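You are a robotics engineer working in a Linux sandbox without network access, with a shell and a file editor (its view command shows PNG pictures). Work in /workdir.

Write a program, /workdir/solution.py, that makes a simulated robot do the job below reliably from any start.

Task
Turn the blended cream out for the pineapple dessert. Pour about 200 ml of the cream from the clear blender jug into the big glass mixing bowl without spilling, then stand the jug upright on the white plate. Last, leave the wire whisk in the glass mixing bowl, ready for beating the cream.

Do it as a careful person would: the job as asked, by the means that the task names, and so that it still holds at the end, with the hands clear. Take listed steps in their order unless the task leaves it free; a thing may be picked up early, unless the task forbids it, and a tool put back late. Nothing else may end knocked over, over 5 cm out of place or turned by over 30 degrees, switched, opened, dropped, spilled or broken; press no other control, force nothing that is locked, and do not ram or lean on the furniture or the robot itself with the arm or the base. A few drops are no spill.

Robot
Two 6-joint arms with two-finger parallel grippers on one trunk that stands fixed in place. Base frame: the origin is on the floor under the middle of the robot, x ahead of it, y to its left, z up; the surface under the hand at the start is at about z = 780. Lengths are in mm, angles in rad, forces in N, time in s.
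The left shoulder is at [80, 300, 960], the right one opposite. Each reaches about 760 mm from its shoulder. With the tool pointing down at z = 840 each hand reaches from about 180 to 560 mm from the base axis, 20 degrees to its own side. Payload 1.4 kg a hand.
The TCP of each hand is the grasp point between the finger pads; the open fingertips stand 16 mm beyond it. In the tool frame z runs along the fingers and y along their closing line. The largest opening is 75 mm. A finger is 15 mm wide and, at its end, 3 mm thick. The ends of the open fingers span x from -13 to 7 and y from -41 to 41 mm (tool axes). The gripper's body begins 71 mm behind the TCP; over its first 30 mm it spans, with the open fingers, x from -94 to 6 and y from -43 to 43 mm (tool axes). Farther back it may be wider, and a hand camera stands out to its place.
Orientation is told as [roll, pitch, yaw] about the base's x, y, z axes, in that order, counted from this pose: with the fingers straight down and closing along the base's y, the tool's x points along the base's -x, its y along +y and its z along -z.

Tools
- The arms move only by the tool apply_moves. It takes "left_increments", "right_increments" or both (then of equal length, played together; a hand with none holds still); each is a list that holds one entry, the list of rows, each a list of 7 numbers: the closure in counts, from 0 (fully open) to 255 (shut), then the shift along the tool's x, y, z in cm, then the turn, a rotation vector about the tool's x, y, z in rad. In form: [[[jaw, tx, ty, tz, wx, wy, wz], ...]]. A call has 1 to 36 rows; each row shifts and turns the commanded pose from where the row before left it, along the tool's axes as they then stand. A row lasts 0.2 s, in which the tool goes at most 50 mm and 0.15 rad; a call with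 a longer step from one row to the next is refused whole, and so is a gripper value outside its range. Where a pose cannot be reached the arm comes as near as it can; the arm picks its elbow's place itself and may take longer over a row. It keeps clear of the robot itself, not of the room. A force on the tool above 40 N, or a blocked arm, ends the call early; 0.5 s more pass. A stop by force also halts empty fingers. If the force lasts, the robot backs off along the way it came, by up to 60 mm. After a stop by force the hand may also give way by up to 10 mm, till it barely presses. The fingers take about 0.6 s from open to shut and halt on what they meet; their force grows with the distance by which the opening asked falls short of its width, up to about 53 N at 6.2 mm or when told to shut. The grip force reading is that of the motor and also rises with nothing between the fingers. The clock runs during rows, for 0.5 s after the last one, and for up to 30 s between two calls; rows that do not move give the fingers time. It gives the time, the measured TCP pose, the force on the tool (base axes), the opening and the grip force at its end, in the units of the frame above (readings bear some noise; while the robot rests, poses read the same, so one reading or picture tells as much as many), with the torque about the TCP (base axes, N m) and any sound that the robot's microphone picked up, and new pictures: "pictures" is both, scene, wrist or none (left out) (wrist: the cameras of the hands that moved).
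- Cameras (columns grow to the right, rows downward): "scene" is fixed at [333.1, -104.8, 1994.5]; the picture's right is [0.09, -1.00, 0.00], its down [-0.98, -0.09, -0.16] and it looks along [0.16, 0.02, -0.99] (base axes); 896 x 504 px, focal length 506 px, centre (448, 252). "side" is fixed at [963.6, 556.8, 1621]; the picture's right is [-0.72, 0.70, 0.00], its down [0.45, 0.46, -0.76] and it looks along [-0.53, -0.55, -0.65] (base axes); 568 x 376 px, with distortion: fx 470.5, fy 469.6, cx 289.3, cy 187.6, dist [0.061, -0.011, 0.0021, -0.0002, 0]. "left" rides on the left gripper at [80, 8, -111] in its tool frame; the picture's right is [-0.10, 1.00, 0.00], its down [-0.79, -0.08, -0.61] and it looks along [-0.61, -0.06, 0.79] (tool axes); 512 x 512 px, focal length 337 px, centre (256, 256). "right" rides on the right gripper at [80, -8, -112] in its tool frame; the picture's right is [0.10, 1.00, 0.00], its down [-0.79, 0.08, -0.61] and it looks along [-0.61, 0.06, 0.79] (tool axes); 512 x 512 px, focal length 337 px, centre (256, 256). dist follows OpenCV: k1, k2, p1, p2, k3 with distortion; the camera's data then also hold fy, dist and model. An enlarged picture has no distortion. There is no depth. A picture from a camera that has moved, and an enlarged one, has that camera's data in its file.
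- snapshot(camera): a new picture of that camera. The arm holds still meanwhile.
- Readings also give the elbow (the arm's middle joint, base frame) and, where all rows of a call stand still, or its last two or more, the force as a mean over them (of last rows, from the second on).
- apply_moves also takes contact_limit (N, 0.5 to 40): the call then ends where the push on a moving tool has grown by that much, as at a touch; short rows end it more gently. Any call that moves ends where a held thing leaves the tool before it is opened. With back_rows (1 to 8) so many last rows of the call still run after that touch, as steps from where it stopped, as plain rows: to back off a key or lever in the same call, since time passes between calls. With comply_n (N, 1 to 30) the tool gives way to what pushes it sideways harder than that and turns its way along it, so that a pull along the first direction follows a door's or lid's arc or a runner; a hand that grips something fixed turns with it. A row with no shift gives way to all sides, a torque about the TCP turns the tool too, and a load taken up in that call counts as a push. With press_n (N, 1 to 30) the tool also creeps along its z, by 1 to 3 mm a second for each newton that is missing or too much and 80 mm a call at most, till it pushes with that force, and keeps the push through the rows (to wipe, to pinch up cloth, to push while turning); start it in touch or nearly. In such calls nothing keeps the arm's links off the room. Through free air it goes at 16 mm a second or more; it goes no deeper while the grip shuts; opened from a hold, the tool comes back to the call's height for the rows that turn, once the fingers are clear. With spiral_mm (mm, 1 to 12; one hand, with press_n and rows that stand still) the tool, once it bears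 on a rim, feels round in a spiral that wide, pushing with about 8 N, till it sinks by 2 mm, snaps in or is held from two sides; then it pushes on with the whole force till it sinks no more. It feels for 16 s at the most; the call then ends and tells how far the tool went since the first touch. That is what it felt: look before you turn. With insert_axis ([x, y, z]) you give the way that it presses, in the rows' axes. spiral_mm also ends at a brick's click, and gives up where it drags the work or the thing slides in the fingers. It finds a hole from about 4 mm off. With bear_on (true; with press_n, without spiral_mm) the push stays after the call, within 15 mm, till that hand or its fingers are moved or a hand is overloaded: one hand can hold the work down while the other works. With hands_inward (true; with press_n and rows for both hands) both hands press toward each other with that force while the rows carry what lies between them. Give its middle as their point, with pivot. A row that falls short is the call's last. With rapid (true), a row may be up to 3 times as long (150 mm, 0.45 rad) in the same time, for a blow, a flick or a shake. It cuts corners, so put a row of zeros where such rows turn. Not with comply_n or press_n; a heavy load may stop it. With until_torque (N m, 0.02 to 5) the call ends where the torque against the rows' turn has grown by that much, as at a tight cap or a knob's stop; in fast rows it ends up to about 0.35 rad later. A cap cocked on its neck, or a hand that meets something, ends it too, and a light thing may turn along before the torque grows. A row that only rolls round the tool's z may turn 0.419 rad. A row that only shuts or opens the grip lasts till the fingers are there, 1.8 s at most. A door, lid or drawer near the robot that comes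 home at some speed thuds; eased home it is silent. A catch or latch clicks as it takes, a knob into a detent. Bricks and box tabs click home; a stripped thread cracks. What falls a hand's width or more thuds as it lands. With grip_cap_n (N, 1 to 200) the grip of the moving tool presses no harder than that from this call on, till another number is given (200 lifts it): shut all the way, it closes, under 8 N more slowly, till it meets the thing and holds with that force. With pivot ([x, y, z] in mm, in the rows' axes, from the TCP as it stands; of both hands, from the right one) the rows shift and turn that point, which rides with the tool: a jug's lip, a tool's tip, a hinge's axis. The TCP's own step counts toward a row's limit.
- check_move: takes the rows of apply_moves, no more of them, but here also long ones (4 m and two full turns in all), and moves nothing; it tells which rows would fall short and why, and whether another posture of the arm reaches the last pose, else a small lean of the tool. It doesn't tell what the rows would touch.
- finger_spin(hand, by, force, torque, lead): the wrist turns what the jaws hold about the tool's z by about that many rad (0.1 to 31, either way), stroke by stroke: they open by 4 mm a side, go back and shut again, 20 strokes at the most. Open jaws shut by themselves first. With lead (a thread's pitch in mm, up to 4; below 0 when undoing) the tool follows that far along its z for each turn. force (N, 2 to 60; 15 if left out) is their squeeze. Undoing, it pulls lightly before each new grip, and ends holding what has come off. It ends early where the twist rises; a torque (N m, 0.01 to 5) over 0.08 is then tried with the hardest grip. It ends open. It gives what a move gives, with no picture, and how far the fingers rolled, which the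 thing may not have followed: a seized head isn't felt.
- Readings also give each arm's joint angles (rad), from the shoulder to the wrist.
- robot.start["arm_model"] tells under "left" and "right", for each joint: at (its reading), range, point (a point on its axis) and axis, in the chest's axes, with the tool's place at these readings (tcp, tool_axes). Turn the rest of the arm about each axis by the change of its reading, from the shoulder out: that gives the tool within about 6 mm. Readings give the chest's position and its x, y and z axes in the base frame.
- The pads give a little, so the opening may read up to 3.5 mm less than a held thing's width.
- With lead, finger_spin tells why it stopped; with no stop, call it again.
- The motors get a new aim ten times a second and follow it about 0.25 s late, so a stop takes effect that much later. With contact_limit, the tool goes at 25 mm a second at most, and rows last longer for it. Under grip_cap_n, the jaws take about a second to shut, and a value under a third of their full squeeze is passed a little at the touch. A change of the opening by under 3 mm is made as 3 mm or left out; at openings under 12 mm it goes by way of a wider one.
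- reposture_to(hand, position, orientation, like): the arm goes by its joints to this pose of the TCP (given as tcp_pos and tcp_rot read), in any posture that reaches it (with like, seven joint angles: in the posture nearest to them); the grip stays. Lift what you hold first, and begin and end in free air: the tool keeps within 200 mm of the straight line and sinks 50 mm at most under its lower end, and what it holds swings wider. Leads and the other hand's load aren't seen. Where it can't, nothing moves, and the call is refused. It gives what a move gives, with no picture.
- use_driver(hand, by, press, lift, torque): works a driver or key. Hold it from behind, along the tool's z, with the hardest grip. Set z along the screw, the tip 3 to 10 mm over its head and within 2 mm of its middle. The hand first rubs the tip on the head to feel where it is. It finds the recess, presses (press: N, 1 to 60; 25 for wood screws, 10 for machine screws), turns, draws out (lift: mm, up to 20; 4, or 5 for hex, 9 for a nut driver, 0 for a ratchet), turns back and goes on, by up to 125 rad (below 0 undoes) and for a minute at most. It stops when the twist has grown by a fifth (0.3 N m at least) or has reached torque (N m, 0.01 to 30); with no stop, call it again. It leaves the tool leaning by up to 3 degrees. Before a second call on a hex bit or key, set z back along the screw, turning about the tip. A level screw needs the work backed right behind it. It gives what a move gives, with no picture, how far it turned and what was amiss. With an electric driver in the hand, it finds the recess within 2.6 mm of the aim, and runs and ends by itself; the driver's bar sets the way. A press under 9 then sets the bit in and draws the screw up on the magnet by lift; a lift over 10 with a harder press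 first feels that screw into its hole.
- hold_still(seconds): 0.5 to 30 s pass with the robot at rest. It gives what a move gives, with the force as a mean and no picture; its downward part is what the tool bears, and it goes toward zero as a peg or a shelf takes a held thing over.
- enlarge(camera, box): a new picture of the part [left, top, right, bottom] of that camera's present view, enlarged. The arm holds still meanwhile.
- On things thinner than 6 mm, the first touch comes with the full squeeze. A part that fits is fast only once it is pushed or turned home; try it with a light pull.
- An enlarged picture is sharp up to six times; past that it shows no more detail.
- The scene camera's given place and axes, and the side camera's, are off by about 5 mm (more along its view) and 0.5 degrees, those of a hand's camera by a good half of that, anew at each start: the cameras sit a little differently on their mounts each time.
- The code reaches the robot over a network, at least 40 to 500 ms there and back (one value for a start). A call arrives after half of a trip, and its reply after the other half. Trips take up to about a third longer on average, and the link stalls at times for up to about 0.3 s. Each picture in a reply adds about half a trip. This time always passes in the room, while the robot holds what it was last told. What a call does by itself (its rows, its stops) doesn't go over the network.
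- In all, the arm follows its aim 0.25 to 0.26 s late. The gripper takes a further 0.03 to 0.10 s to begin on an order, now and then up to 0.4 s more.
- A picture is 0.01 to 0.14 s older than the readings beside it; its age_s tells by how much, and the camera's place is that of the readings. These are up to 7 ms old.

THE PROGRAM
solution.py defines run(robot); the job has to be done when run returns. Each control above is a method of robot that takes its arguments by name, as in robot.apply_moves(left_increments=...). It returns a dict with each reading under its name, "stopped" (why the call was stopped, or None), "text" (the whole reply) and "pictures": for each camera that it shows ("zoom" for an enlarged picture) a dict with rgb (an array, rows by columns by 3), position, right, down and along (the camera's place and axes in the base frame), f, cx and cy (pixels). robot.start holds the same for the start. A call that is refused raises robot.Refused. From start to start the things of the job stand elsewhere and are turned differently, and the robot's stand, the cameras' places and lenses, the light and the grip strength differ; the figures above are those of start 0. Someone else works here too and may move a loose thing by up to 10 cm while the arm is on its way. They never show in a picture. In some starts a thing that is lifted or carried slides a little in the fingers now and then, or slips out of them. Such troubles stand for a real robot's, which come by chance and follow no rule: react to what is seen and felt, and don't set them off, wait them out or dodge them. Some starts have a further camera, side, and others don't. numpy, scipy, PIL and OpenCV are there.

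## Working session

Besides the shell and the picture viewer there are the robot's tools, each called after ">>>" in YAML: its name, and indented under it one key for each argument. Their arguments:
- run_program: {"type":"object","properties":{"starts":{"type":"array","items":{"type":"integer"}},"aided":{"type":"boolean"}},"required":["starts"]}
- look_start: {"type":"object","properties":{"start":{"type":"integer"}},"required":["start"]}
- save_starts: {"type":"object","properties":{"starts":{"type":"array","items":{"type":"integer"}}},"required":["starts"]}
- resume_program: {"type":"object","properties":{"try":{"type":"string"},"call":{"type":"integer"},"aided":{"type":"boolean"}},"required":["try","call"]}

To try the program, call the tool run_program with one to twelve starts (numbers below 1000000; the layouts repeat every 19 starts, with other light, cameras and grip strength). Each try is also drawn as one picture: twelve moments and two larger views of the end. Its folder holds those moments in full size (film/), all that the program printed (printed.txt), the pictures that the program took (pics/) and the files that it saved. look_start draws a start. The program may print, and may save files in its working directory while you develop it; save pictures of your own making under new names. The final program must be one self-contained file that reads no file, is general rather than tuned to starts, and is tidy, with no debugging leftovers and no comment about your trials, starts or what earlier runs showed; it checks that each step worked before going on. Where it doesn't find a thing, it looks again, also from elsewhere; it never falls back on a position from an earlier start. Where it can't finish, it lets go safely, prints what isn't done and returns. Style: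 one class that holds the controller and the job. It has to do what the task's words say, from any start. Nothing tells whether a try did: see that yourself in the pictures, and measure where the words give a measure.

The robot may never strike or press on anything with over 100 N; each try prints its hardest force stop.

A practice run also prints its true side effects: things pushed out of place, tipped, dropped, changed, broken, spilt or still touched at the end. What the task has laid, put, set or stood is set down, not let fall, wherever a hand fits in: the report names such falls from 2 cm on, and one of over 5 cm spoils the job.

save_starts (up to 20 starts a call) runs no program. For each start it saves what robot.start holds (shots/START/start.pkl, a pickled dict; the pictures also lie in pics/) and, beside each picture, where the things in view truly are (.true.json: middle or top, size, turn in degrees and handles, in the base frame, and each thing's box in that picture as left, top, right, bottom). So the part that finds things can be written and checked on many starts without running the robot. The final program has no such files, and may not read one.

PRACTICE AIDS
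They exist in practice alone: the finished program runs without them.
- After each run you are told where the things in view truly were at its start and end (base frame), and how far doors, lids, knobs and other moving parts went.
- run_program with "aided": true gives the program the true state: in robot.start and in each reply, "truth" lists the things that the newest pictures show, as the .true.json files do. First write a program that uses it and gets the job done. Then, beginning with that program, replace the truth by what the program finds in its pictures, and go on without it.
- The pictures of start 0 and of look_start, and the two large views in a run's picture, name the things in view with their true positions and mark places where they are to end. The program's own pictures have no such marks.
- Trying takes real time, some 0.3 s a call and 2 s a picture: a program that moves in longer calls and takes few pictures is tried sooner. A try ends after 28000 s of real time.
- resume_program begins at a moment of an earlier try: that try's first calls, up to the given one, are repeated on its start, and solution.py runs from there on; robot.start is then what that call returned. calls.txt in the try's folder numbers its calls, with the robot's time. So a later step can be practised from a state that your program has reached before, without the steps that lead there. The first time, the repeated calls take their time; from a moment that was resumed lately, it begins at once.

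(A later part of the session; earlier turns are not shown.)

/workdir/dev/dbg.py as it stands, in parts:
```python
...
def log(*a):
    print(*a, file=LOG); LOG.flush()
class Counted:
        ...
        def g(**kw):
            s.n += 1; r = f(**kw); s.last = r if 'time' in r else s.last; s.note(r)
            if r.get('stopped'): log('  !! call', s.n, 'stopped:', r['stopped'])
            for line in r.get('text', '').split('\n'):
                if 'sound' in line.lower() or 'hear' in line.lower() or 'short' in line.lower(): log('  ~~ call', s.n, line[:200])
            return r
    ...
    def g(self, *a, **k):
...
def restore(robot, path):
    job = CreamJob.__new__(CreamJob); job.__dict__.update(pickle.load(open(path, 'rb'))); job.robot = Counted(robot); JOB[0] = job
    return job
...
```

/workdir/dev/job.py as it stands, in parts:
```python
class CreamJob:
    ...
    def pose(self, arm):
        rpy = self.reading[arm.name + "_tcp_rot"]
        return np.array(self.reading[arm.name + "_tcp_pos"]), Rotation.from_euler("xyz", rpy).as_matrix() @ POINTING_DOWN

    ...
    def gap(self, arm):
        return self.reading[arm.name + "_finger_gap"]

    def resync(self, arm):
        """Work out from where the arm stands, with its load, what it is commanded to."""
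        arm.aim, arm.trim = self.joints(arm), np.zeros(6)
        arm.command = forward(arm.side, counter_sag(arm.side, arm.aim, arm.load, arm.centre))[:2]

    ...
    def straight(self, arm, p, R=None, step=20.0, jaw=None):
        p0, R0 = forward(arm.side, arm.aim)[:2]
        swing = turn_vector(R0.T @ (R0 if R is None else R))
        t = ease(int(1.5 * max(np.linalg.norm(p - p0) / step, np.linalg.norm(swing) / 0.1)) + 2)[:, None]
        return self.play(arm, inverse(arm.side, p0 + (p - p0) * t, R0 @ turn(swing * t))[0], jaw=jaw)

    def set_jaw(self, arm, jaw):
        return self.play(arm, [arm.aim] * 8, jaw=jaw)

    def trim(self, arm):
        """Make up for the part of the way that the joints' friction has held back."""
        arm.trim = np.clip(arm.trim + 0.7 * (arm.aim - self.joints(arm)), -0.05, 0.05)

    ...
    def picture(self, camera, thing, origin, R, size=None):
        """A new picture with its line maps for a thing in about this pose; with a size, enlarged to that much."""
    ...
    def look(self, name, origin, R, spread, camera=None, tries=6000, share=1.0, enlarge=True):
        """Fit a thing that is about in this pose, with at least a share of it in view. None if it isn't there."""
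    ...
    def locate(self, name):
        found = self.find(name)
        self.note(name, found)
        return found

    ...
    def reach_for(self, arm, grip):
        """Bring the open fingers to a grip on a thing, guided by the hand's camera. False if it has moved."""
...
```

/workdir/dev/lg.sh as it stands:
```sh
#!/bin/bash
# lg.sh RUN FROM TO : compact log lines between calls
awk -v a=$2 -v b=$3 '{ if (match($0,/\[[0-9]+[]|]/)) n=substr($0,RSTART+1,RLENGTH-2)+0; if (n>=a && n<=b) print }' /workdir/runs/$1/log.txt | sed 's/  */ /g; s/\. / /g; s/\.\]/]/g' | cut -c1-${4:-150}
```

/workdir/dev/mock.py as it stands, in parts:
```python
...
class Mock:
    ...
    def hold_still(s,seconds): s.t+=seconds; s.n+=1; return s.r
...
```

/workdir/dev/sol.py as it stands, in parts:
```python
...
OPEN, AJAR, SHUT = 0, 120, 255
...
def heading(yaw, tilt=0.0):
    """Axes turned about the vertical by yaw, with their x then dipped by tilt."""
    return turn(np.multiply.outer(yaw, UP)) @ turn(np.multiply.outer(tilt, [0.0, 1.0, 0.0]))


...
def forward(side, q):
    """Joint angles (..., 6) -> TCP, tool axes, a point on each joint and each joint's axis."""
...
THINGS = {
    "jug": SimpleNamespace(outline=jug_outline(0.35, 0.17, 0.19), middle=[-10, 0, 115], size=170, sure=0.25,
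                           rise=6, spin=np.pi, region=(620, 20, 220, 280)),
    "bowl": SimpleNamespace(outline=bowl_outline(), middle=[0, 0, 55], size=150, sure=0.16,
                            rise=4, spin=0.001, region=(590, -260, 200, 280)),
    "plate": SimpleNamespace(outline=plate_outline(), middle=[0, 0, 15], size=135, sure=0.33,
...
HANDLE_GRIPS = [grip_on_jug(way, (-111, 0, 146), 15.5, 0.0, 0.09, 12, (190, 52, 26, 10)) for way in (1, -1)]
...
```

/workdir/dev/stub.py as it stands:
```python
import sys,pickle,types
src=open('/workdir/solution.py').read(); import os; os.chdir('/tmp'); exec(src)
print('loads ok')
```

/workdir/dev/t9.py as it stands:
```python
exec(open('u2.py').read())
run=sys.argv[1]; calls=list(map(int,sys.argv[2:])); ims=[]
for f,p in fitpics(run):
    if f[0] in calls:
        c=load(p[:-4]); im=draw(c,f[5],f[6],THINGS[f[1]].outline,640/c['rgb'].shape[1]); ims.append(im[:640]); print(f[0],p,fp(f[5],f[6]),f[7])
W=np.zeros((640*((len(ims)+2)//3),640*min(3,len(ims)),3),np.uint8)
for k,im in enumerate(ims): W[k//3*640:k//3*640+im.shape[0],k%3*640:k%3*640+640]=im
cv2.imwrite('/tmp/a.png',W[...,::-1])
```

```bash
cd /workdir/dev; ls ../runs/039_start1015/*.pkl; sed -n 100,107p ../runs/039_start1015/calls.txt; cat mk.sh; cat > e20.py <<'E'
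def shots(j,arm,o,R):
    ims=[]
    for cam in ('scene','side'):
        p=j.picture(cam,SimpleNamespace(middle=[-111,0,160],outline=THINGS['jug'].outline),o,R,85)['rgb']; m=(p.shape[1]-p.shape[0])//2; ims.append(cv2.resize(p[:,m:m+p.shape[0]],(320,320)))
    ims.append(cv2.resize(j.robot.snapshot(camera=arm.name)['pictures'][arm.name]['rgb'],(320,320))); return np.vstack(ims)
@guarded
def run(robot):
    j=restore(robot,'/workdir/runs/039_start1015/ck_pour_cream.pkl'); j.hold=None; j.reading=j.robot.hold_still(seconds=.5)
    for a in j.arms.values(): a.load=0.; a.jaw=AJAR; j.resync(a)
    j.seen['jug']=np.array([609.,177,780]),heading(np.radians(-59)); j.locate('jug'); o,R=j.seen['jug']
    arm=j.arms['left']; g=HANDLE_GRIPS[0]; g=SimpleNamespace(**{**vars(g),'point':g.point-24*g.axes[:,2],'approach':((61,190),(61,52),(38,26),(20,10),(8,1),(0,0))})
    j.reach_for(arm,g); p,A=forward(arm.side,arm.aim)[:2]; ims=[]
    for d in (0,8,16,24,30,36):
        j.straight(arm,p+d*A[:,2],step=5); j.trim(arm); j.set_jaw(arm,SHUT); log('DEPTH',d-12,j.gap(arm),j.reading['left_grasp_force'],np.round((j.pose(arm)[0]-p)@A,1))
        ims.append(shots(j,arm,o,R)); j.set_jaw(arm,AJAR); f=j.look('jug',o,R,[6,6,6,.01,.01,.06],'side',share=.5)
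    cv2.imwrite('x_0.png',np.hstack(ims)[...,::-1])
E
./mk.sh e20.py; python stub.py
```

```text
../runs/039_start1015/ck_place_jug.pkl
../runs/039_start1015/ck_pour_cream.pkl
../runs/039_start1015/ck_put_back.pkl
../runs/039_start1015/ck_survey.pkl
../runs/039_start1015/fits.pkl
100 205.8 s apply_moves
101 205.9 s enlarge
102 206.6 s enlarge
103 207.3 s enlarge
104 210.0 s enlarge
105 210.8 s enlarge
106 211.2 s enlarge
107 216.8 s apply_moves
#!/bin/bash
cd /workdir/dev; cat sol.py job.py dbg.py "$@" > ../solution.py; python -c "import ast;ast.parse(open('/workdir/solution.py').read())"
loads ok
```

>>> resume_program:
  try: "039_start1015"
  call: 106

```text
start 1015: the program ran to its end; ended at 277 s after 53 calls; force stops 0; side effects: jug is still touched; picture: runs/040_start1015/film.png
truly, at the start (base frame, mm): blender jug middle [671.0, 76.0, 891.0], turned -19.0 degrees; glass mixing bowl middle [620.0, -170.0, 830.0], turned -90.0 degrees; side plate middle [502.0, 357.0, 790.0], turned 161.0 degrees; whisk middle [447.0, 8.0, 807.0], turned 83.0 degrees; teaspoon middle [792.0, 274.0, 834.0], turned -75.0 degrees; small black cup middle [798.0, 245.0, 808.0], turned -90.0 degrees; drinking glass middle [808.0, -140.0, 826.0], turned -90.0 degrees
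truly, at the end (base frame, mm): blender jug middle [602.0, 198.0, 892.0], turned -66.0 degrees; glass mixing bowl middle [620.0, -170.0, 830.0], turned -90.0 degrees; side plate middle [502.0, 357.0, 790.0], turned 161.0 degrees; whisk middle [447.0, 8.0, 807.0], turned 83.0 degrees; teaspoon middle [792.0, 274.0, 834.0], turned -75.0 degrees; small black cup middle [798.0, 245.0, 808.0], turned -90.0 degrees; blender speed dial middle [807.0, 59.0, 857.0], turned to 0.0 degrees (shut 0.0, open 135.0); pineapple piece middle [899.0, 313.0, 814.0], turned 79.0 degrees; filler cap middle [765.0, 550.0, 801.0], turned -70.0 degrees; pulse button middle [813.0, 54.0, 818.0], slid to -0.0 (shut 0.0, open 3.0); blender lid middle [765.0, 550.0, 792.0], turned -70.0 degrees; pineapple piece middle [910.0, 293.0, 815.0], turned 48.0 degrees; pineapple piece middle [908.0, 301.0, 806.0], turned 66.0 degrees; pineapple piece middle [909.0, 338.0, 814.0], turned 32.0 degrees; pineapple piece middle [917.0, 318.0, 814.0], turned 66.0 degrees; pineapple piece middle [927.0, 337.0, 821.0], turned -87.0 degrees
truly, parts that move: blender speed dial turns from 0 (shut) to 135 (open) degrees: 0 at the start, 0 to 0 on the way, 0 at the end; pulse button slides from 0 (shut) to 3 (open) mm: -0 at the start, -0 to -0 on the way, -0 at the end
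```

```bash
grep "DEPTH\|fit" /workdir/runs/040_start1015/log.txt | sed 's/  */ /g' | cut -c1-130
```

```text
[2] fit jug side (609 177 780 y-58.9 t-0.1 s0.3) 0.420 d [ 0. 0. -0.] [ 0.3 -0.1 0.1]
 [4] fit jug side (609 177 780 y-59.0 t-0.1 s0.3) 0.418 d [ 0. 0. -0.] [ 0.3 -0.1 -0. ]
 [6] fit near jug left (608 170 794 y-63.7 t-2.3 s1.2) 0.336 d [ 5. -5. 14.] [ 1.1 -2.3 -4.8]
 [6] fit near jug left (608 170 794 y-63.7 t-2.3 s1.2) 0.338 d [-0. -0. -0.] [ 0. 0. -0.]
 [8] fit near jug left (606 175 795 y-61.9 t-1.9 s1.9) 0.273 d [-4. 1. 1.] [0.7 0.4 1.8]
DEPTH -12 16.6 57.3 [-3.2 -2.8 1.4]
[18] fit jug side (609 178 781 y-59.6 t0.0 s0.4) 0.427 d [-1. 1. 1.] [ 0.4 0. -0.6]
DEPTH -4 16.3 56.9 [-5.4 -3.1 10.3]
[25] fit jug side (610 178 782 y-59.7 t-0.0 s0.5) 0.428 d [-0. 1. 2.] [ 0.5 -0. -0.7]
DEPTH 4 15.5 57.1 [-4.5 -3. 17.6]
[32] fit jug side (611 178 781 y-60.5 t0.1 s0.5) 0.417 d [-0. 2. 1.] [ 0.5 0.1 -1.6]
DEPTH 12 15.2 57.0 [-1.3 -2.5 25.8]
[39] fit jug side (611 177 782 y-60.6 t0.1 s0.0) 0.425 d [1. 2. 2.] [ 0. 0.1 -1.7]
DEPTH 18 14.8 57.5 [-5.5 -2.5 31.8]
[46] fit jug side (614 179 780 y-63.6 t0.6 s0.1) 0.418 d [ 1. 4. -0.] [ 0.1 0.6 -4.6]
DEPTH 24 14.8 56.7 [-7.8 -1.8 37.6]
[53] fit jug side (614 180 781 y-65.7 t0.8 s-0.1) 0.420 d [0. 6. 1.] [-0. 0.8 -6.8]
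```

View /workdir/runs/040_start1015/x_0.png

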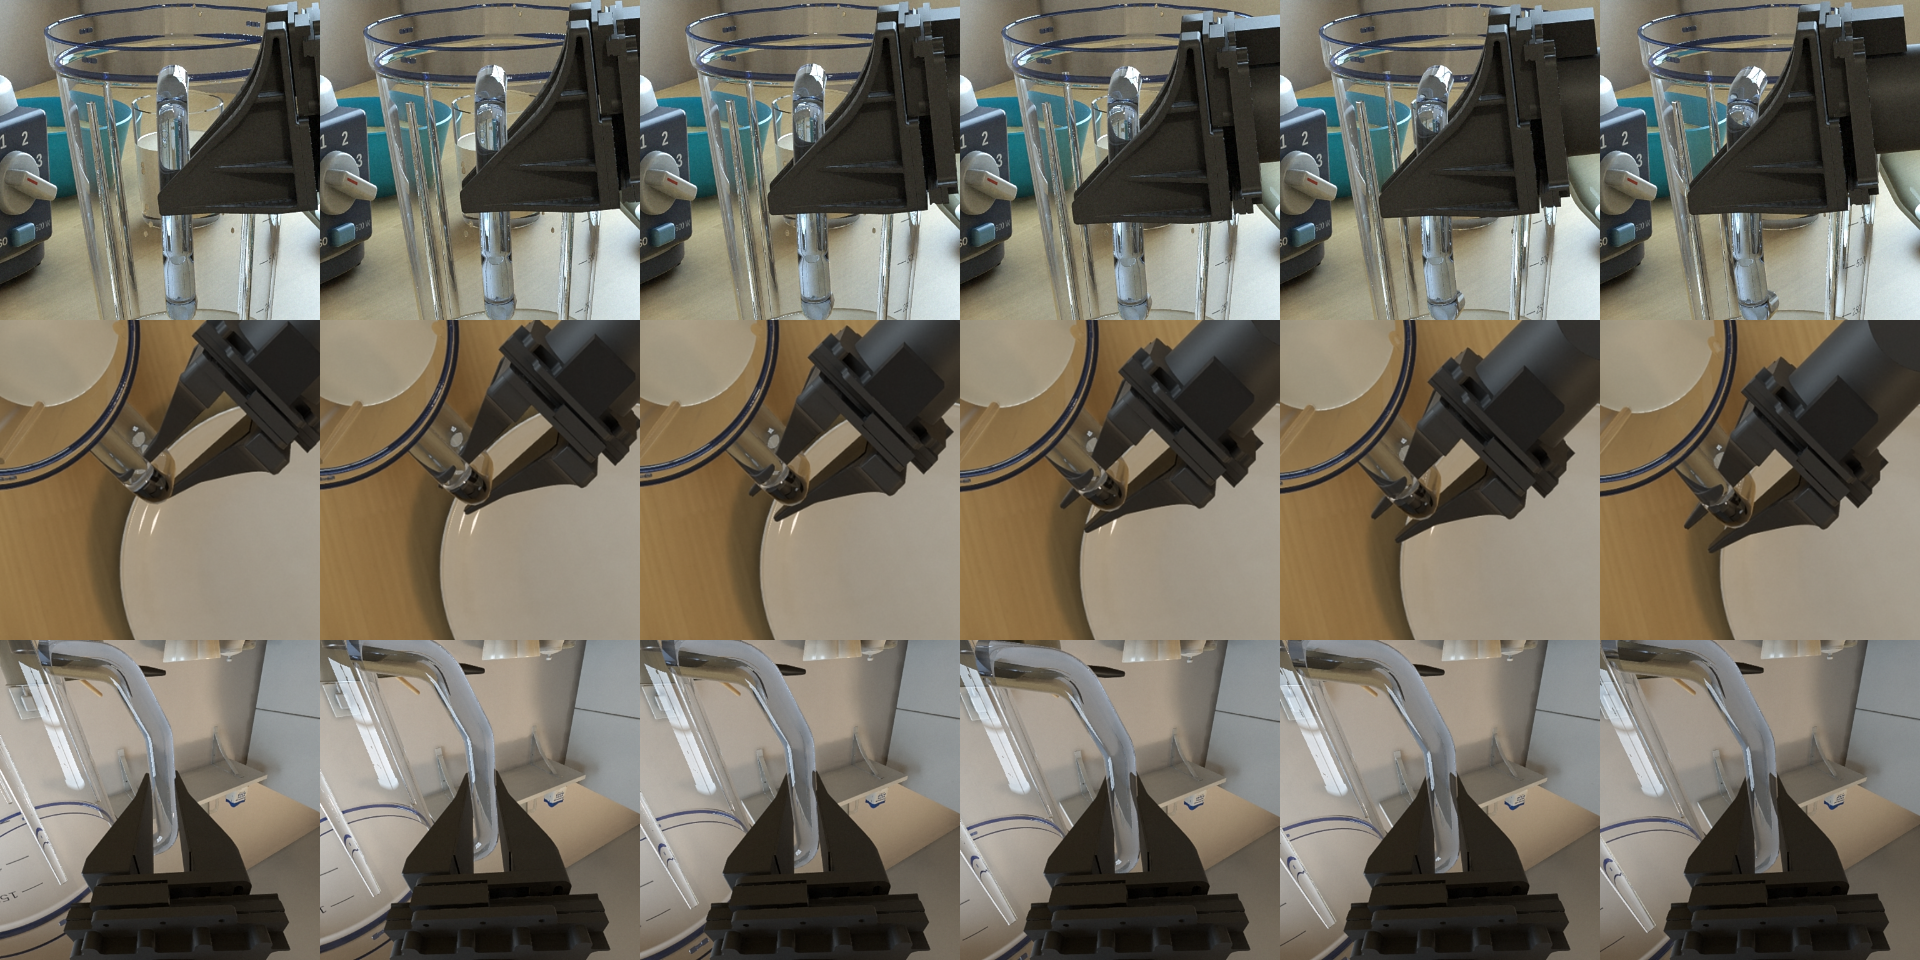

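```bash
cd /workdir/runs; n=$(grep -m1 -o "^\[[0-9]*|[0-9]*s\] place_whisk" 039_start46/log.txt | tr -dc '0-9|' | cut -d'|' -f1); /workdir/dev/lg.sh 039_start46 $n $((n+48)) 135 | sed 's/ F \[.*//' | head -75
```

```text
 [139] fit plate side (502 359 772 y-0.1 t-0.3 s-0.2) 0.547 d [-0 0 -8] [-0.2 -0.3 -0.1]
CHECKPOINT place_jug call 139
[139|268s] place_whisk
 [140] fit bowl side (619 -166 783 y2.1 t0.2 s0.0) 0.244 d [ 0 -0 3] [0 0.2 0.4]
 [140|268s] take_whisk
 [141] fit whisk side (447 13 801 y83.7 t-3.3 s-0.7) 0.476 d [ 1 -0 1] [-0.7 0.9 0.1]
 [141|268s] plan_whisk
 plan_whisk -> (right, WHISK_GRIPS2, bowl_goal)
 [141|268s] reach_for right WHISK_GRIPS2
 [142] right at [ 432 -120 934] err [-1 -4 3] [-0.3 -0.2 -0.7] lag 5 gap 39.7
 [143] right at [ 436 -116 898] err [ 3 -3 6] [ 0 -0.8 -0.5] lag 7 gap 39.7
 [144] fit near whisk right (491 -27 800 y85.2 t-4.0 s-0.1) 0.515 d [-35 -48 3] [-0 0.2 1.5]
 [145] right at [ 432 -119 924] err [-1 -3 -7] [-0.7 0.7 -0.5] lag 8 gap 39.7
 reach_for -> False
 !! RAISED the whisk has been moved
[146|286s] place_whisk
 [147] fit bowl side (620 -166 784 y1.5 t-0.1 s0.0) 0.244 d [0 0 4] [ 0 -0.1 -0.6]
 [147|286s] take_whisk
 [148] fit whisk side (487 -42 800 y81.4 t-4.0 s-0.7) 0.422 d [-51 -45 4] [-0.9 0.2 -2.2]
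 [148|286s] plan_whisk
 [148|286s] no_plan no hand can get at the whisk
 no_plan -> no hand can get at the whisk
 !! RAISED no hand can get at the whisk
[148|286s] place_whisk
 [149] fit bowl side (619 -167 782 y1.3 t0.2 s-0.2) 0.249 d [-0 -1 2] [-0.2 0.2 -0.1]
 [149|286s] take_whisk
 [150] fit whisk side (487 -44 800 y81.4 t-4.0 s-1.0) 0.483 d [-1 -0 -0] [-1 0.2 0.1]
 [150|286s] plan_whisk
 [150|286s] no_plan no hand can get at the whisk
 no_plan -> no hand can get at the whisk
 !! RAISED no hand can get at the whisk
[150|286s] place_whisk
 [151] fit bowl side (619 -166 784 y4.1 t0.2 s0.2) 0.245 d [-0 2 4] [0.2 0.3 2.8]
 [151|286s] take_whisk
 [152] fit whisk side (487 -43 800 y81.5 t-4.0 s-0.8) 0.475 d [ 1 -0 1] [-0.8 0.2 0.1]
 [152|286s] plan_whisk
 plan_whisk -> (right, WHISK_GRIPS16, bowl_goal)
 [152|286s] reach_for right WHISK_GRIPS16
 [153] right at [ 444 -137 934] err [-2 -3 2] [ 0.4 -0.1 -0.6] lag 4 gap 39.7
 [154] right at [ 449 -135 898] err [ 1 -0 7] [ 0.7 -0.6 -0.4] lag 7 gap 39.7
 [155] fit near whisk right (493 -31 802 y85.7 t-4.4 s0.1) 0.554 d [12 -3 1] [ 0.4 -0.2 4.2]
 [156] right at [ 470 -127 847] err [-3 -1 4] [-0.2 -0.3 -0.3] lag 5 gap 39.7
 [157] fit near whisk right (488 -31 805 y85.4 t-5.5 s0.4) 0.491 d [-0 5 5] [ 0.3 -1.3 -0.3]
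 [158] right at [ 477 -125 821] err [3 2 5] [ 0.3 -0.6 0.2] lag 8 gap 39.7
 [159] right at [ 477 -127 818] err [-2 1 24] [-0.7 -0.4 0.1] lag 30 gap 39.2
 reach_for -> True
 [160] right at [ 482 -125 813] err [ 2 3 19] [-0.3 -1.3 -0.1] lag 25 gap 19.4
 [161] right at [ 470 -129 876] err [ -3 -5 -11] [-1.1 1.3 0.2] lag 13 gap 19.4
 [163] fit bowl scene (600 -140 784 y2.7 t0.6 s0.9) 0.283 d [-17 27 4] [ 0.9 0.6 -1.4]
 !! RAISED the bowl has been moved
[163|316s] place_whisk
 [164] fit bowl side (621 -168 779 y1.9 t-0.4 s-0.1) 0.175 d [ 19 -29 -1] [-0.1 -0.4 -0.8]
 [164|316s] scan bowl side [600.16, -140.46, 780.0] 120 120
 [165] fit bowl side (621 -166 782 y0.0 t-0.1 s0.2) 0.201 d [ 20 -26 2] [ 0.2 -0.1 0 ]
 scan -> (621 -166 782 y0.0 t-0.1 s0.2) 0.201
 [166] fit bowl scene (600 -141 784 y0.0 t0.7 s0.9) 0.299 d [-20 25 4] [0.9 0.7 0 ]
 [168] fit bowl scene (601 -141 784 y-1.9 t0.7 s0.9) 0.305 d [0 0 4] [ 0.9 0.7 -1.9]
 [168|322s] lay_whisk [577.72, -79.14, 863.67] <3x3>
 [169] right at [545 -1 954] err [ -2 -2 -10] [-0.7 1.6 0.2] lag 10 gap 19.4
 [170] right at [559 0 933] err [11 -1 32] [ 1.6 -4.7 -0.7] lag 27 gap 19.4
 [170|329s] let_go right WHISK_GRIPS16
 [171] right at [560 -0 935] err [ 1 -1 2] [-0 -0.4 -0.1] lag 6 gap 19.4
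 [172] right at [561 0 936] err [ 2 -0 3] [ 0.2 -0.8 -0 ] lag 5 gap 39.4
 [173] right at [553 -10 944] err [ 2 3 -4] [-0.2 -0.3 -0.1] lag 5 gap 39.4
 [174] right at [543 -28 964] err [ 2 3 -5] [-0.4 -0.2 -0.3] lag 6 gap 39.4
 [175] right at [526 -60 999] err [ 3 1 -4] [-0.5 -0.2 -0.4] lag 5 gap 39.4
 [177|344s] in_bowl
 [178] fit bowl side (619 -167 783 y1.3 t0.1 s-0.2) 0.232 d [ 19 -26 3] [-0.2 0.1 1.3]
 [178|344s] scan bowl side [600.3, -141.18, 780.0] 120 120
 [179] fit bowl side (620 -166 785 y0.0 t0.0 s-0.1) 0.250 d [ 19 -25 5] [-0.1 0 0 ]
 scan -> (620 -166 785 y0.0 t0.0 s-0.1) 0.250
 [180] fit bowl side (620 -167 783 y0.0 t0.1 s0.1) 0.245 d [-0 -1 3] [0.1 0.1 0 ]
 [181] fit whisk side (748 -166 864 y145.3 t23.9 s-4.0) 0.184 d [116 0 56] [-63.8 -6.3 130.6]
 [182] fit whisk scene (689 -258 867 y3.6 t24.7 s0.6) 0.243 d [ 62 -92 31] [-1 -2.2 3.5]
 [185] fit whisk right (634 -233 884 y98.6 t23.9 s3.9) 0.163 d [ 5 -66 22] [-39.7 1.2 90.2]
```

View /workdir/runs/039_start46/film.png

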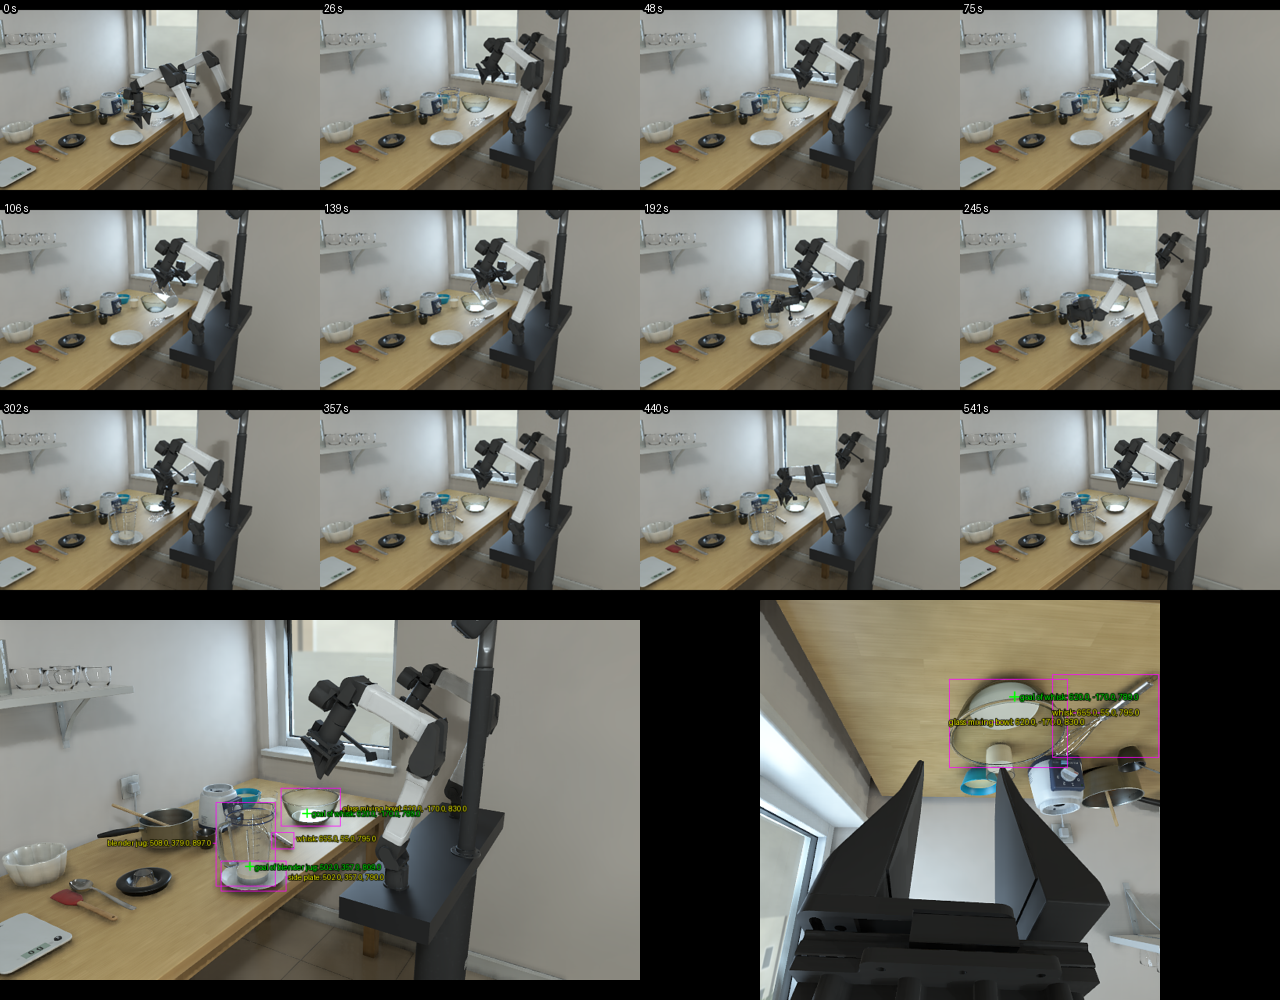

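```bash
/workdir/dev/lg.sh 039_start46 186 232 125 | sed 's/ F \[.*//' | grep -v "bowl\| at \|take_whisk\|place_whisk\|s\] plan_whisk" | head -48; cd /workdir/dev; python t9.py 039_start46 140 163 166
```

```text
 [188] fit whisk side (717 -98 866 y-178.6 t26.6 s-1.6) 0.137 d [87 69 43] [ 80.3 2.5 -159.4]
 [189] fit whisk scene (689 -263 866 y7.8 t23.9 s0.6) 0.240 d [ 63 -96 30] [-2.8 -2.9 7.2]
 [192] fit whisk right (571 -109 848 y-57.3 t34.3 s-3.4) 0.177 d [-35 58 -39] [ 26.5 8.4 -51 ]
 [194|367s] search whisk
 [195|370s] scan whisk right [460, -20] 150 260
 [196] fit whisk right (697 104 799 y-174.4 t-3.9 s4.3) 0.314 d [237 124 -18] [ -11.9 -6.6 -173.9]
 scan -> (697 104 799 y-174.4 t-3.9 s4.3) 0.314
 [198] fit whisk side (722 42 800 y173.1 t-4.0 s-0.2) 0.149 d [-19 64 2] [ -1.1 0.2 -12.4]
 [199] fit whisk scene (747 58 800 y-173.1 t-4.5 s-0.2) 0.135 d [-45 51 3] [-0.1 -0.3 1.3]
 [199|375s] scan whisk scene [460, -20] 150 260
 [200] fit whisk scene (600 -359 799 y112.4 t-4.4 s-0.2) 0.226 d [ 140 -339 -11] [ 8.3 -0.4 112 ]
 scan -> (600 -359 799 y112.4 t-4.4 s-0.2) 0.226
 [201] fit whisk side (562 -316 800 y118.4 t-3.9 s-0.1) 0.114 d [54 19 -4] [0.4 0.2 6.1]
 [202] fit whisk scene (598 -335 800 y107.5 t-4.0 s-0.1) 0.209 d [23 -7 -1] [-0.4 0.2 -4.9]
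 [202|375s] scan whisk side [460, -20] 150 260
 [203] fit whisk side (568 102 798 y156.4 t-4.3 s-0.0) 0.240 d [107 122 -9] [ 11.6 -0.1 155.9]
 scan -> (568 102 798 y156.4 t-4.3 s-0.0) 0.240
 [204] fit whisk side (530 117 800 y157.9 t-4.2 s-0.0) 0.222 d [40 1 -3] [ 0.1 -0 1.5]
 [205] fit whisk scene (535 127 799 y147.7 t-4.6 s0.0) 0.139 d [ 40 -11 -3] [-0.6 -0.4 -8.7]
 [206|389s] scan whisk right [460, -20] 150 260
 [207] fit whisk right (695 142 791 y179.6 t-6.3 s0.4) 0.269 d [234 162 -25] [ 16.4 0.7 178.9]
 scan -> (695 142 791 y179.6 t-6.3 s0.4) 0.269
 [209] fit whisk side (697 53 800 y165.8 t-3.9 s-0.6) 0.133 d [-2 89 0] [ -1.5 0.3 -13.8]
 [210] fit whisk scene (795 111 800 y-174.2 t-4.4 s-0.2) 0.162 d [-100 31 8] [ 0.3 -0.3 6.2]
 [211|399s] scan whisk right [460, -20] 150 260
 [212] fit whisk right (697 89 791 y-172.0 t-4.7 s2.3) 0.344 d [236 109 -26] [ -13 -3.5 -171.5]
 scan -> (697 89 791 y-172.0 t-4.7 s2.3) 0.344
 [214] fit whisk side (700 49 800 y171.9 t-3.9 s-0.0) 0.140 d [ 3 40 -0] [ -1.2 0.3 -16 ]
 [215] fit whisk scene (796 109 799 y-173.9 t-4.4 s0.1) 0.152 d [-100 -6 7] [-0.1 -0.2 -1.9]
 search -> (697 89 791 y-172.0 t-4.7 s2.3) 0.344
 [215|403s] put_back
 [217] fit whisk side (699 55 800 y-176.1 t-4.3 s-0.1) 0.091 d [ 3 34 -0] [-0.4 -0.1 -4.1]
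 [218] fit whisk scene (717 58 800 y-176.4 t-4.4 s0.2) 0.094 d [-15 34 1] [-0.1 -0.2 -4.4]
 [218|403s] scan whisk side [697.27, 89.3, 799.7] 120 120
 [219] fit whisk side (691 53 798 y-20.6 t-4.3 s-0.3) 0.412 d [ -7 -36 -1] [ -1.8 -0 -20.5]
 scan -> (691 53 798 y-20.6 t-4.3 s-0.3) 0.412
 [220] fit whisk side (686 54 800 y-21.3 t-4.1 s-0.3) 0.377 d [-5 -1 0] [-0.3 0 -0.6]
 [220|403s] reach_for left WHISK_GRIPS3
 [223] fit near whisk left (695 35 805 y-22.0 t-4.6 s0.1) 0.544 d [ 16 -15 4] [ 0.1 -0.4 -0.7]
 [225] fit near whisk left (693 40 806 y-21.4 t-5.1 s-0.4) 0.523 d [-3 3 7] [-0.3 -0.9 0.6]
 reach_for -> True
 !! call 229 stopped: stopped in row 11 (left hand): the held thing left the tool; the commanded pose is now the measured one
 [229|432s] let_go left WHISK_GRIPS3
140 /workdir/runs/039_start46/pics/169_zoom.png (619 -166 783 y2.1 t0.2 s0.0) 0.24379565431115155
163 /workdir/runs/039_start46/pics/194_zoom.png (600 -140 784 y2.7 t0.6 s0.9) 0.2827991154604016
166 /workdir/runs/039_start46/pics/197_zoom.png (600 -141 784 y0.0 t0.7 s0.9) 0.29937174951607964
```

```bash
/workdir/dev/lg.sh 039_start46 221 262 135 | sed 's/ F \[.*//' | grep -v "fit bowl\|take_whisk\|place_whisk\|s\] plan_whisk\|scan" | head -40; cd /workdir/dev; python t9.py 039_start46 140 163 219 223 225 | cut -c1-70
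```

```text
 [221] left at [541 112 926] err [1 1 5] [-0.2 -0.5 0.3] lag 5 gap 39.8
 [222] left at [546 110 891] err [1 0 8] [-0.3 -0.5 0.3] lag 8 gap 39.8
 [223] fit near whisk left (695 35 805 y-22.0 t-4.6 s0.1) 0.544 d [ 16 -15 4] [ 0.1 -0.4 -0.7]
 [224] left at [580 85 844] err [1 3 4] [-0.3 -0.4 0.2] lag 5 gap 39.8
 [225] fit near whisk left (693 40 806 y-21.4 t-5.1 s-0.4) 0.523 d [-3 3 7] [-0.3 -0.9 0.6]
 [226] left at [586 81 816] err [-3 1 0] [ 0.1 0.4 -0.2] lag 5 gap 39.8
 [227] left at [600 76 804] err [ 0 -0 7] [-0 -0.1 -0.1] lag 11 gap 39.8
 reach_for -> True
 [228] left at [604 74 805] err [ 3 -2 8] [-0.4 -0.8 -0.1] lag 12 gap 19.5
 !! call 229 stopped: stopped in row 11 (left hand): the held thing left the tool; the commanded pose is now the measured one
 [229] left at [584 83 862] err [0 0 0] [-0 0 0] lag 0 gap 0.0
 [229|432s] let_go left WHISK_GRIPS3
 [230] left at [584 83 862] err [0 0 0] [-0 0 0] lag 0 gap 0.0
 [231] left at [584 83 862] err [0 0 0] [-0 0 0] lag 0 gap 40.0
 [232] left at [575 86 875] err [ 1 -0 -6] [0.1 0.3 0 ] lag 6 gap 40.0
 [233] left at [563 92 898] err [ 2 -0 -6] [0.1 0.2 0 ] lag 6 gap 40.0
 [234] left at [540 101 944] err [ 3 -0 -4] [0.1 0.2 0 ] lag 5 gap 40.0
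 [235] left at [533 104 981] err [ 0 1 -5] [0.2 0.6 0 ] lag 5 gap 40.0
 !! RAISED the whisk has slipped out of the fingers
 [236|445s] in_bowl
 [238] fit whisk side (747 -155 864 y150.7 t25.9 s-1.4) 0.175 d [115 13 55] [-67.5 -2.2 134.8]
 [239] fit whisk scene (571 -87 863 y-18.1 t25.7 s-0.1) 0.196 d [-41 80 -25] [ 7.9 -1.2 -16.3]
 [242] fit whisk right (641 -227 881 y98.6 t26.4 s3.3) 0.170 d [ 13 -60 23] [-42.1 2.5 89.2]
 in_bowl -> False
 [244|455s] search whisk
 [246] fit whisk right (688 141 778 y-176.7 t-12.4 s1.7) 0.320 d [226 161 -38] [ -25.4 -3 -175 ]
 [248] fit whisk side (653 67 799 y154.4 t-4.4 s-0.1) 0.164 d [40 72 -3] [ -2.3 -0.2 -28.8]
 [249] fit whisk scene (785 110 801 y-173.8 t-3.8 s0.1) 0.150 d [-94 36 8] [0.3 0.4 2.9]
 [250] fit whisk scene (649 -257 797 y83.6 t-4.3 s-0.1) 0.204 d [ 188 -237 -16] [ 6.1 -0.2 83.3]
 [251] fit whisk side (706 -297 799 y80.9 t-4.3 s0.1) 0.126 d [-33 -62 2] [-0.1 -0.1 -2.7]
 [252] fit whisk scene (637 -239 800 y74.8 t-4.5 s-0.1) 0.205 d [17 14 -1] [-0.7 -0.3 -8.7]
 [253] fit whisk side (649 62 800 y-21.8 t-4.3 s-0.1) 0.389 d [189 82 -14] [ -1.7 -0.1 -21.7]
 [254] fit whisk side (654 65 799 y-18.1 t-4.1 s0.6) 0.400 d [ 4 4 -1] [0.8 0.1 3.6]
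 search -> (654 65 799 y-18.1 t-4.1 s0.6) 0.400
 plan_whisk -> (left, WHISK_GRIPS18, bowl_goal)
 [254|463s] reach_for left WHISK_GRIPS18
 [255] left at [539 134 932] err [-0 3 4] [ 0.1 -0.6 0.4] lag 5 gap 40.0
 [256] left at [543 132 887] err [ 1 4 -1] [0.3 0.3 0.3] lag 4 gap 40.0
 [257] fit near whisk left (666 42 806 y-21.0 t-5.3 s0.4) 0.520 d [ 19 -18 5] [ 0.2 -1.1 -2.9]
 [258] left at [573 95 857] err [ 7 1 15] [-0.7 -2.3 0.3] lag 16 gap 40.0
140 /workdir/runs/039_start46/pics/169_zoom.png (619 -166 783 y2.1 t0.
163 /workdir/runs/039_start46/pics/194_zoom.png (600 -140 784 y2.7 t0.
219 /workdir/runs/039_start46/pics/255_zoom.png (691 53 798 y-20.6 t-4
223 /workdir/runs/039_start46/pics/260_left.png (695 35 805 y-22.0 t-4
225 /workdir/runs/039_start46/pics/262_left.png (693 40 806 y-21.4 t-5
```

View /tmp/a.png

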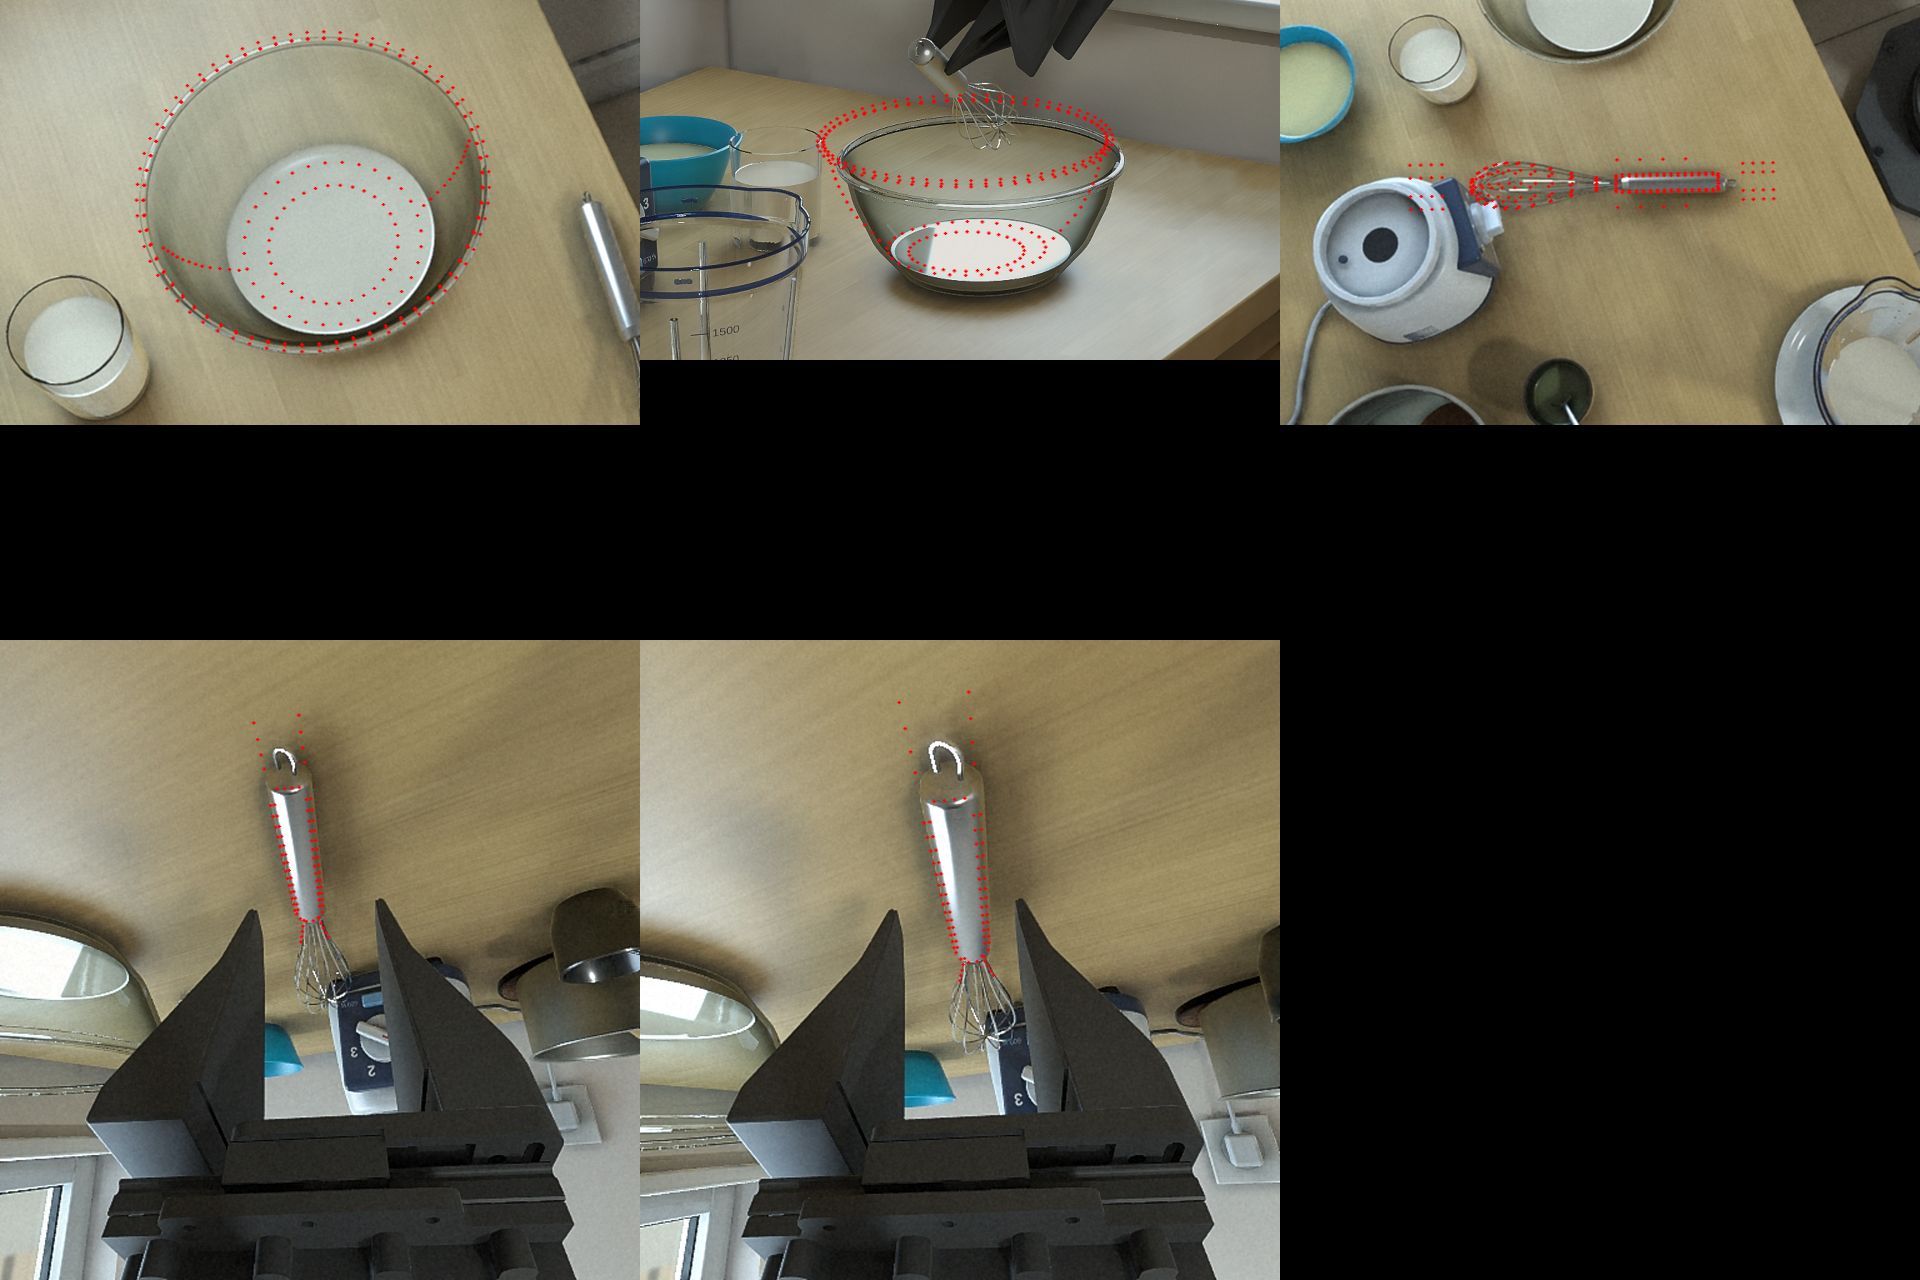

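```bash
cd /workdir/dev; sed -i "s/c=load(p\[:-4\]); im=draw/c=load(p[:-4]); print(np.array(f[9]['position'])-c['position'],c['position'],c['along']); c['position']=np.array(f[9]['position']); im=draw/" t9.py; ./lg.sh 039_start46 0 12 120 | grep fit; python t9.py 039_start46 163 8 9 | cut -c1-170
```

```text
 [5] fit jug scene (680 62 759 y-19.5 t0.2 s0.1) 0.350 d [ 60 42 -21] [ 0.2 0.2 -19.5]
 [6] fit jug side (690 73 774 y-18.5 t0.3 s0.5) 0.452 d [ 6 13 -6] [0.5 0.3 1.1]
[7] fit jug side (690 72 774 y-18.4 t0.3 s0.4) 0.460 d [-0 -0 -6] [0.4 0.3 0.1]
[8] fit jug scene (687 53 755 y-18.8 t0.1 s0.1) 0.463 d [ 3 -19 -25] [ 0.1 0.1 -0.4]
 [9] fit jug side (690 72 780 y-18.4 t0.3 s0.4) 0.462 d [ 0 -0 -0] [0.4 0.3 0 ]
 [10] fit jug scene (691 72 780 y-18.8 t-0.0 s-0.0) 0.474 d [ 1 -1 -0] [-0 -0 -0.4]
 [12] fit jug left (696 41 810 y-20.1 t-2.9 s-1.2) 0.376 d [ 15 -28 30] [-1.3 -2.9 -1.6]
 [12] fit jug left (696 41 810 y-20.1 t-2.9 s-1.2) 0.380 d [ 0 0 -0] [0 0 0]
[0. 0. 0.] [-366.5 1426.9 1495.7] [ 0.47 -0.82 -0.33]
8 /workdir/runs/039_start46/pics/010_zoom.png (687 53 755 y-18.8 t0.1 s0.1) 0.4632572021770448
[0.22 0.44 5.96] [ 643.4  343.4 1873.6] [-0.13 -0.31 -0.94]
9 /workdir/runs/039_start46/pics/011_zoom.png (690 72 780 y-18.4 t0.3 s0.4) 0.4622092745714126
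[ 2.75 19.25 24.71] [-366.5 1426.9 1495.7] [ 0.47 -0.82 -0.33]
163 /workdir/runs/039_start46/pics/194_zoom.png (600 -140 784 y2.7 t0.6 s0.9) 0.2827991154604016
```

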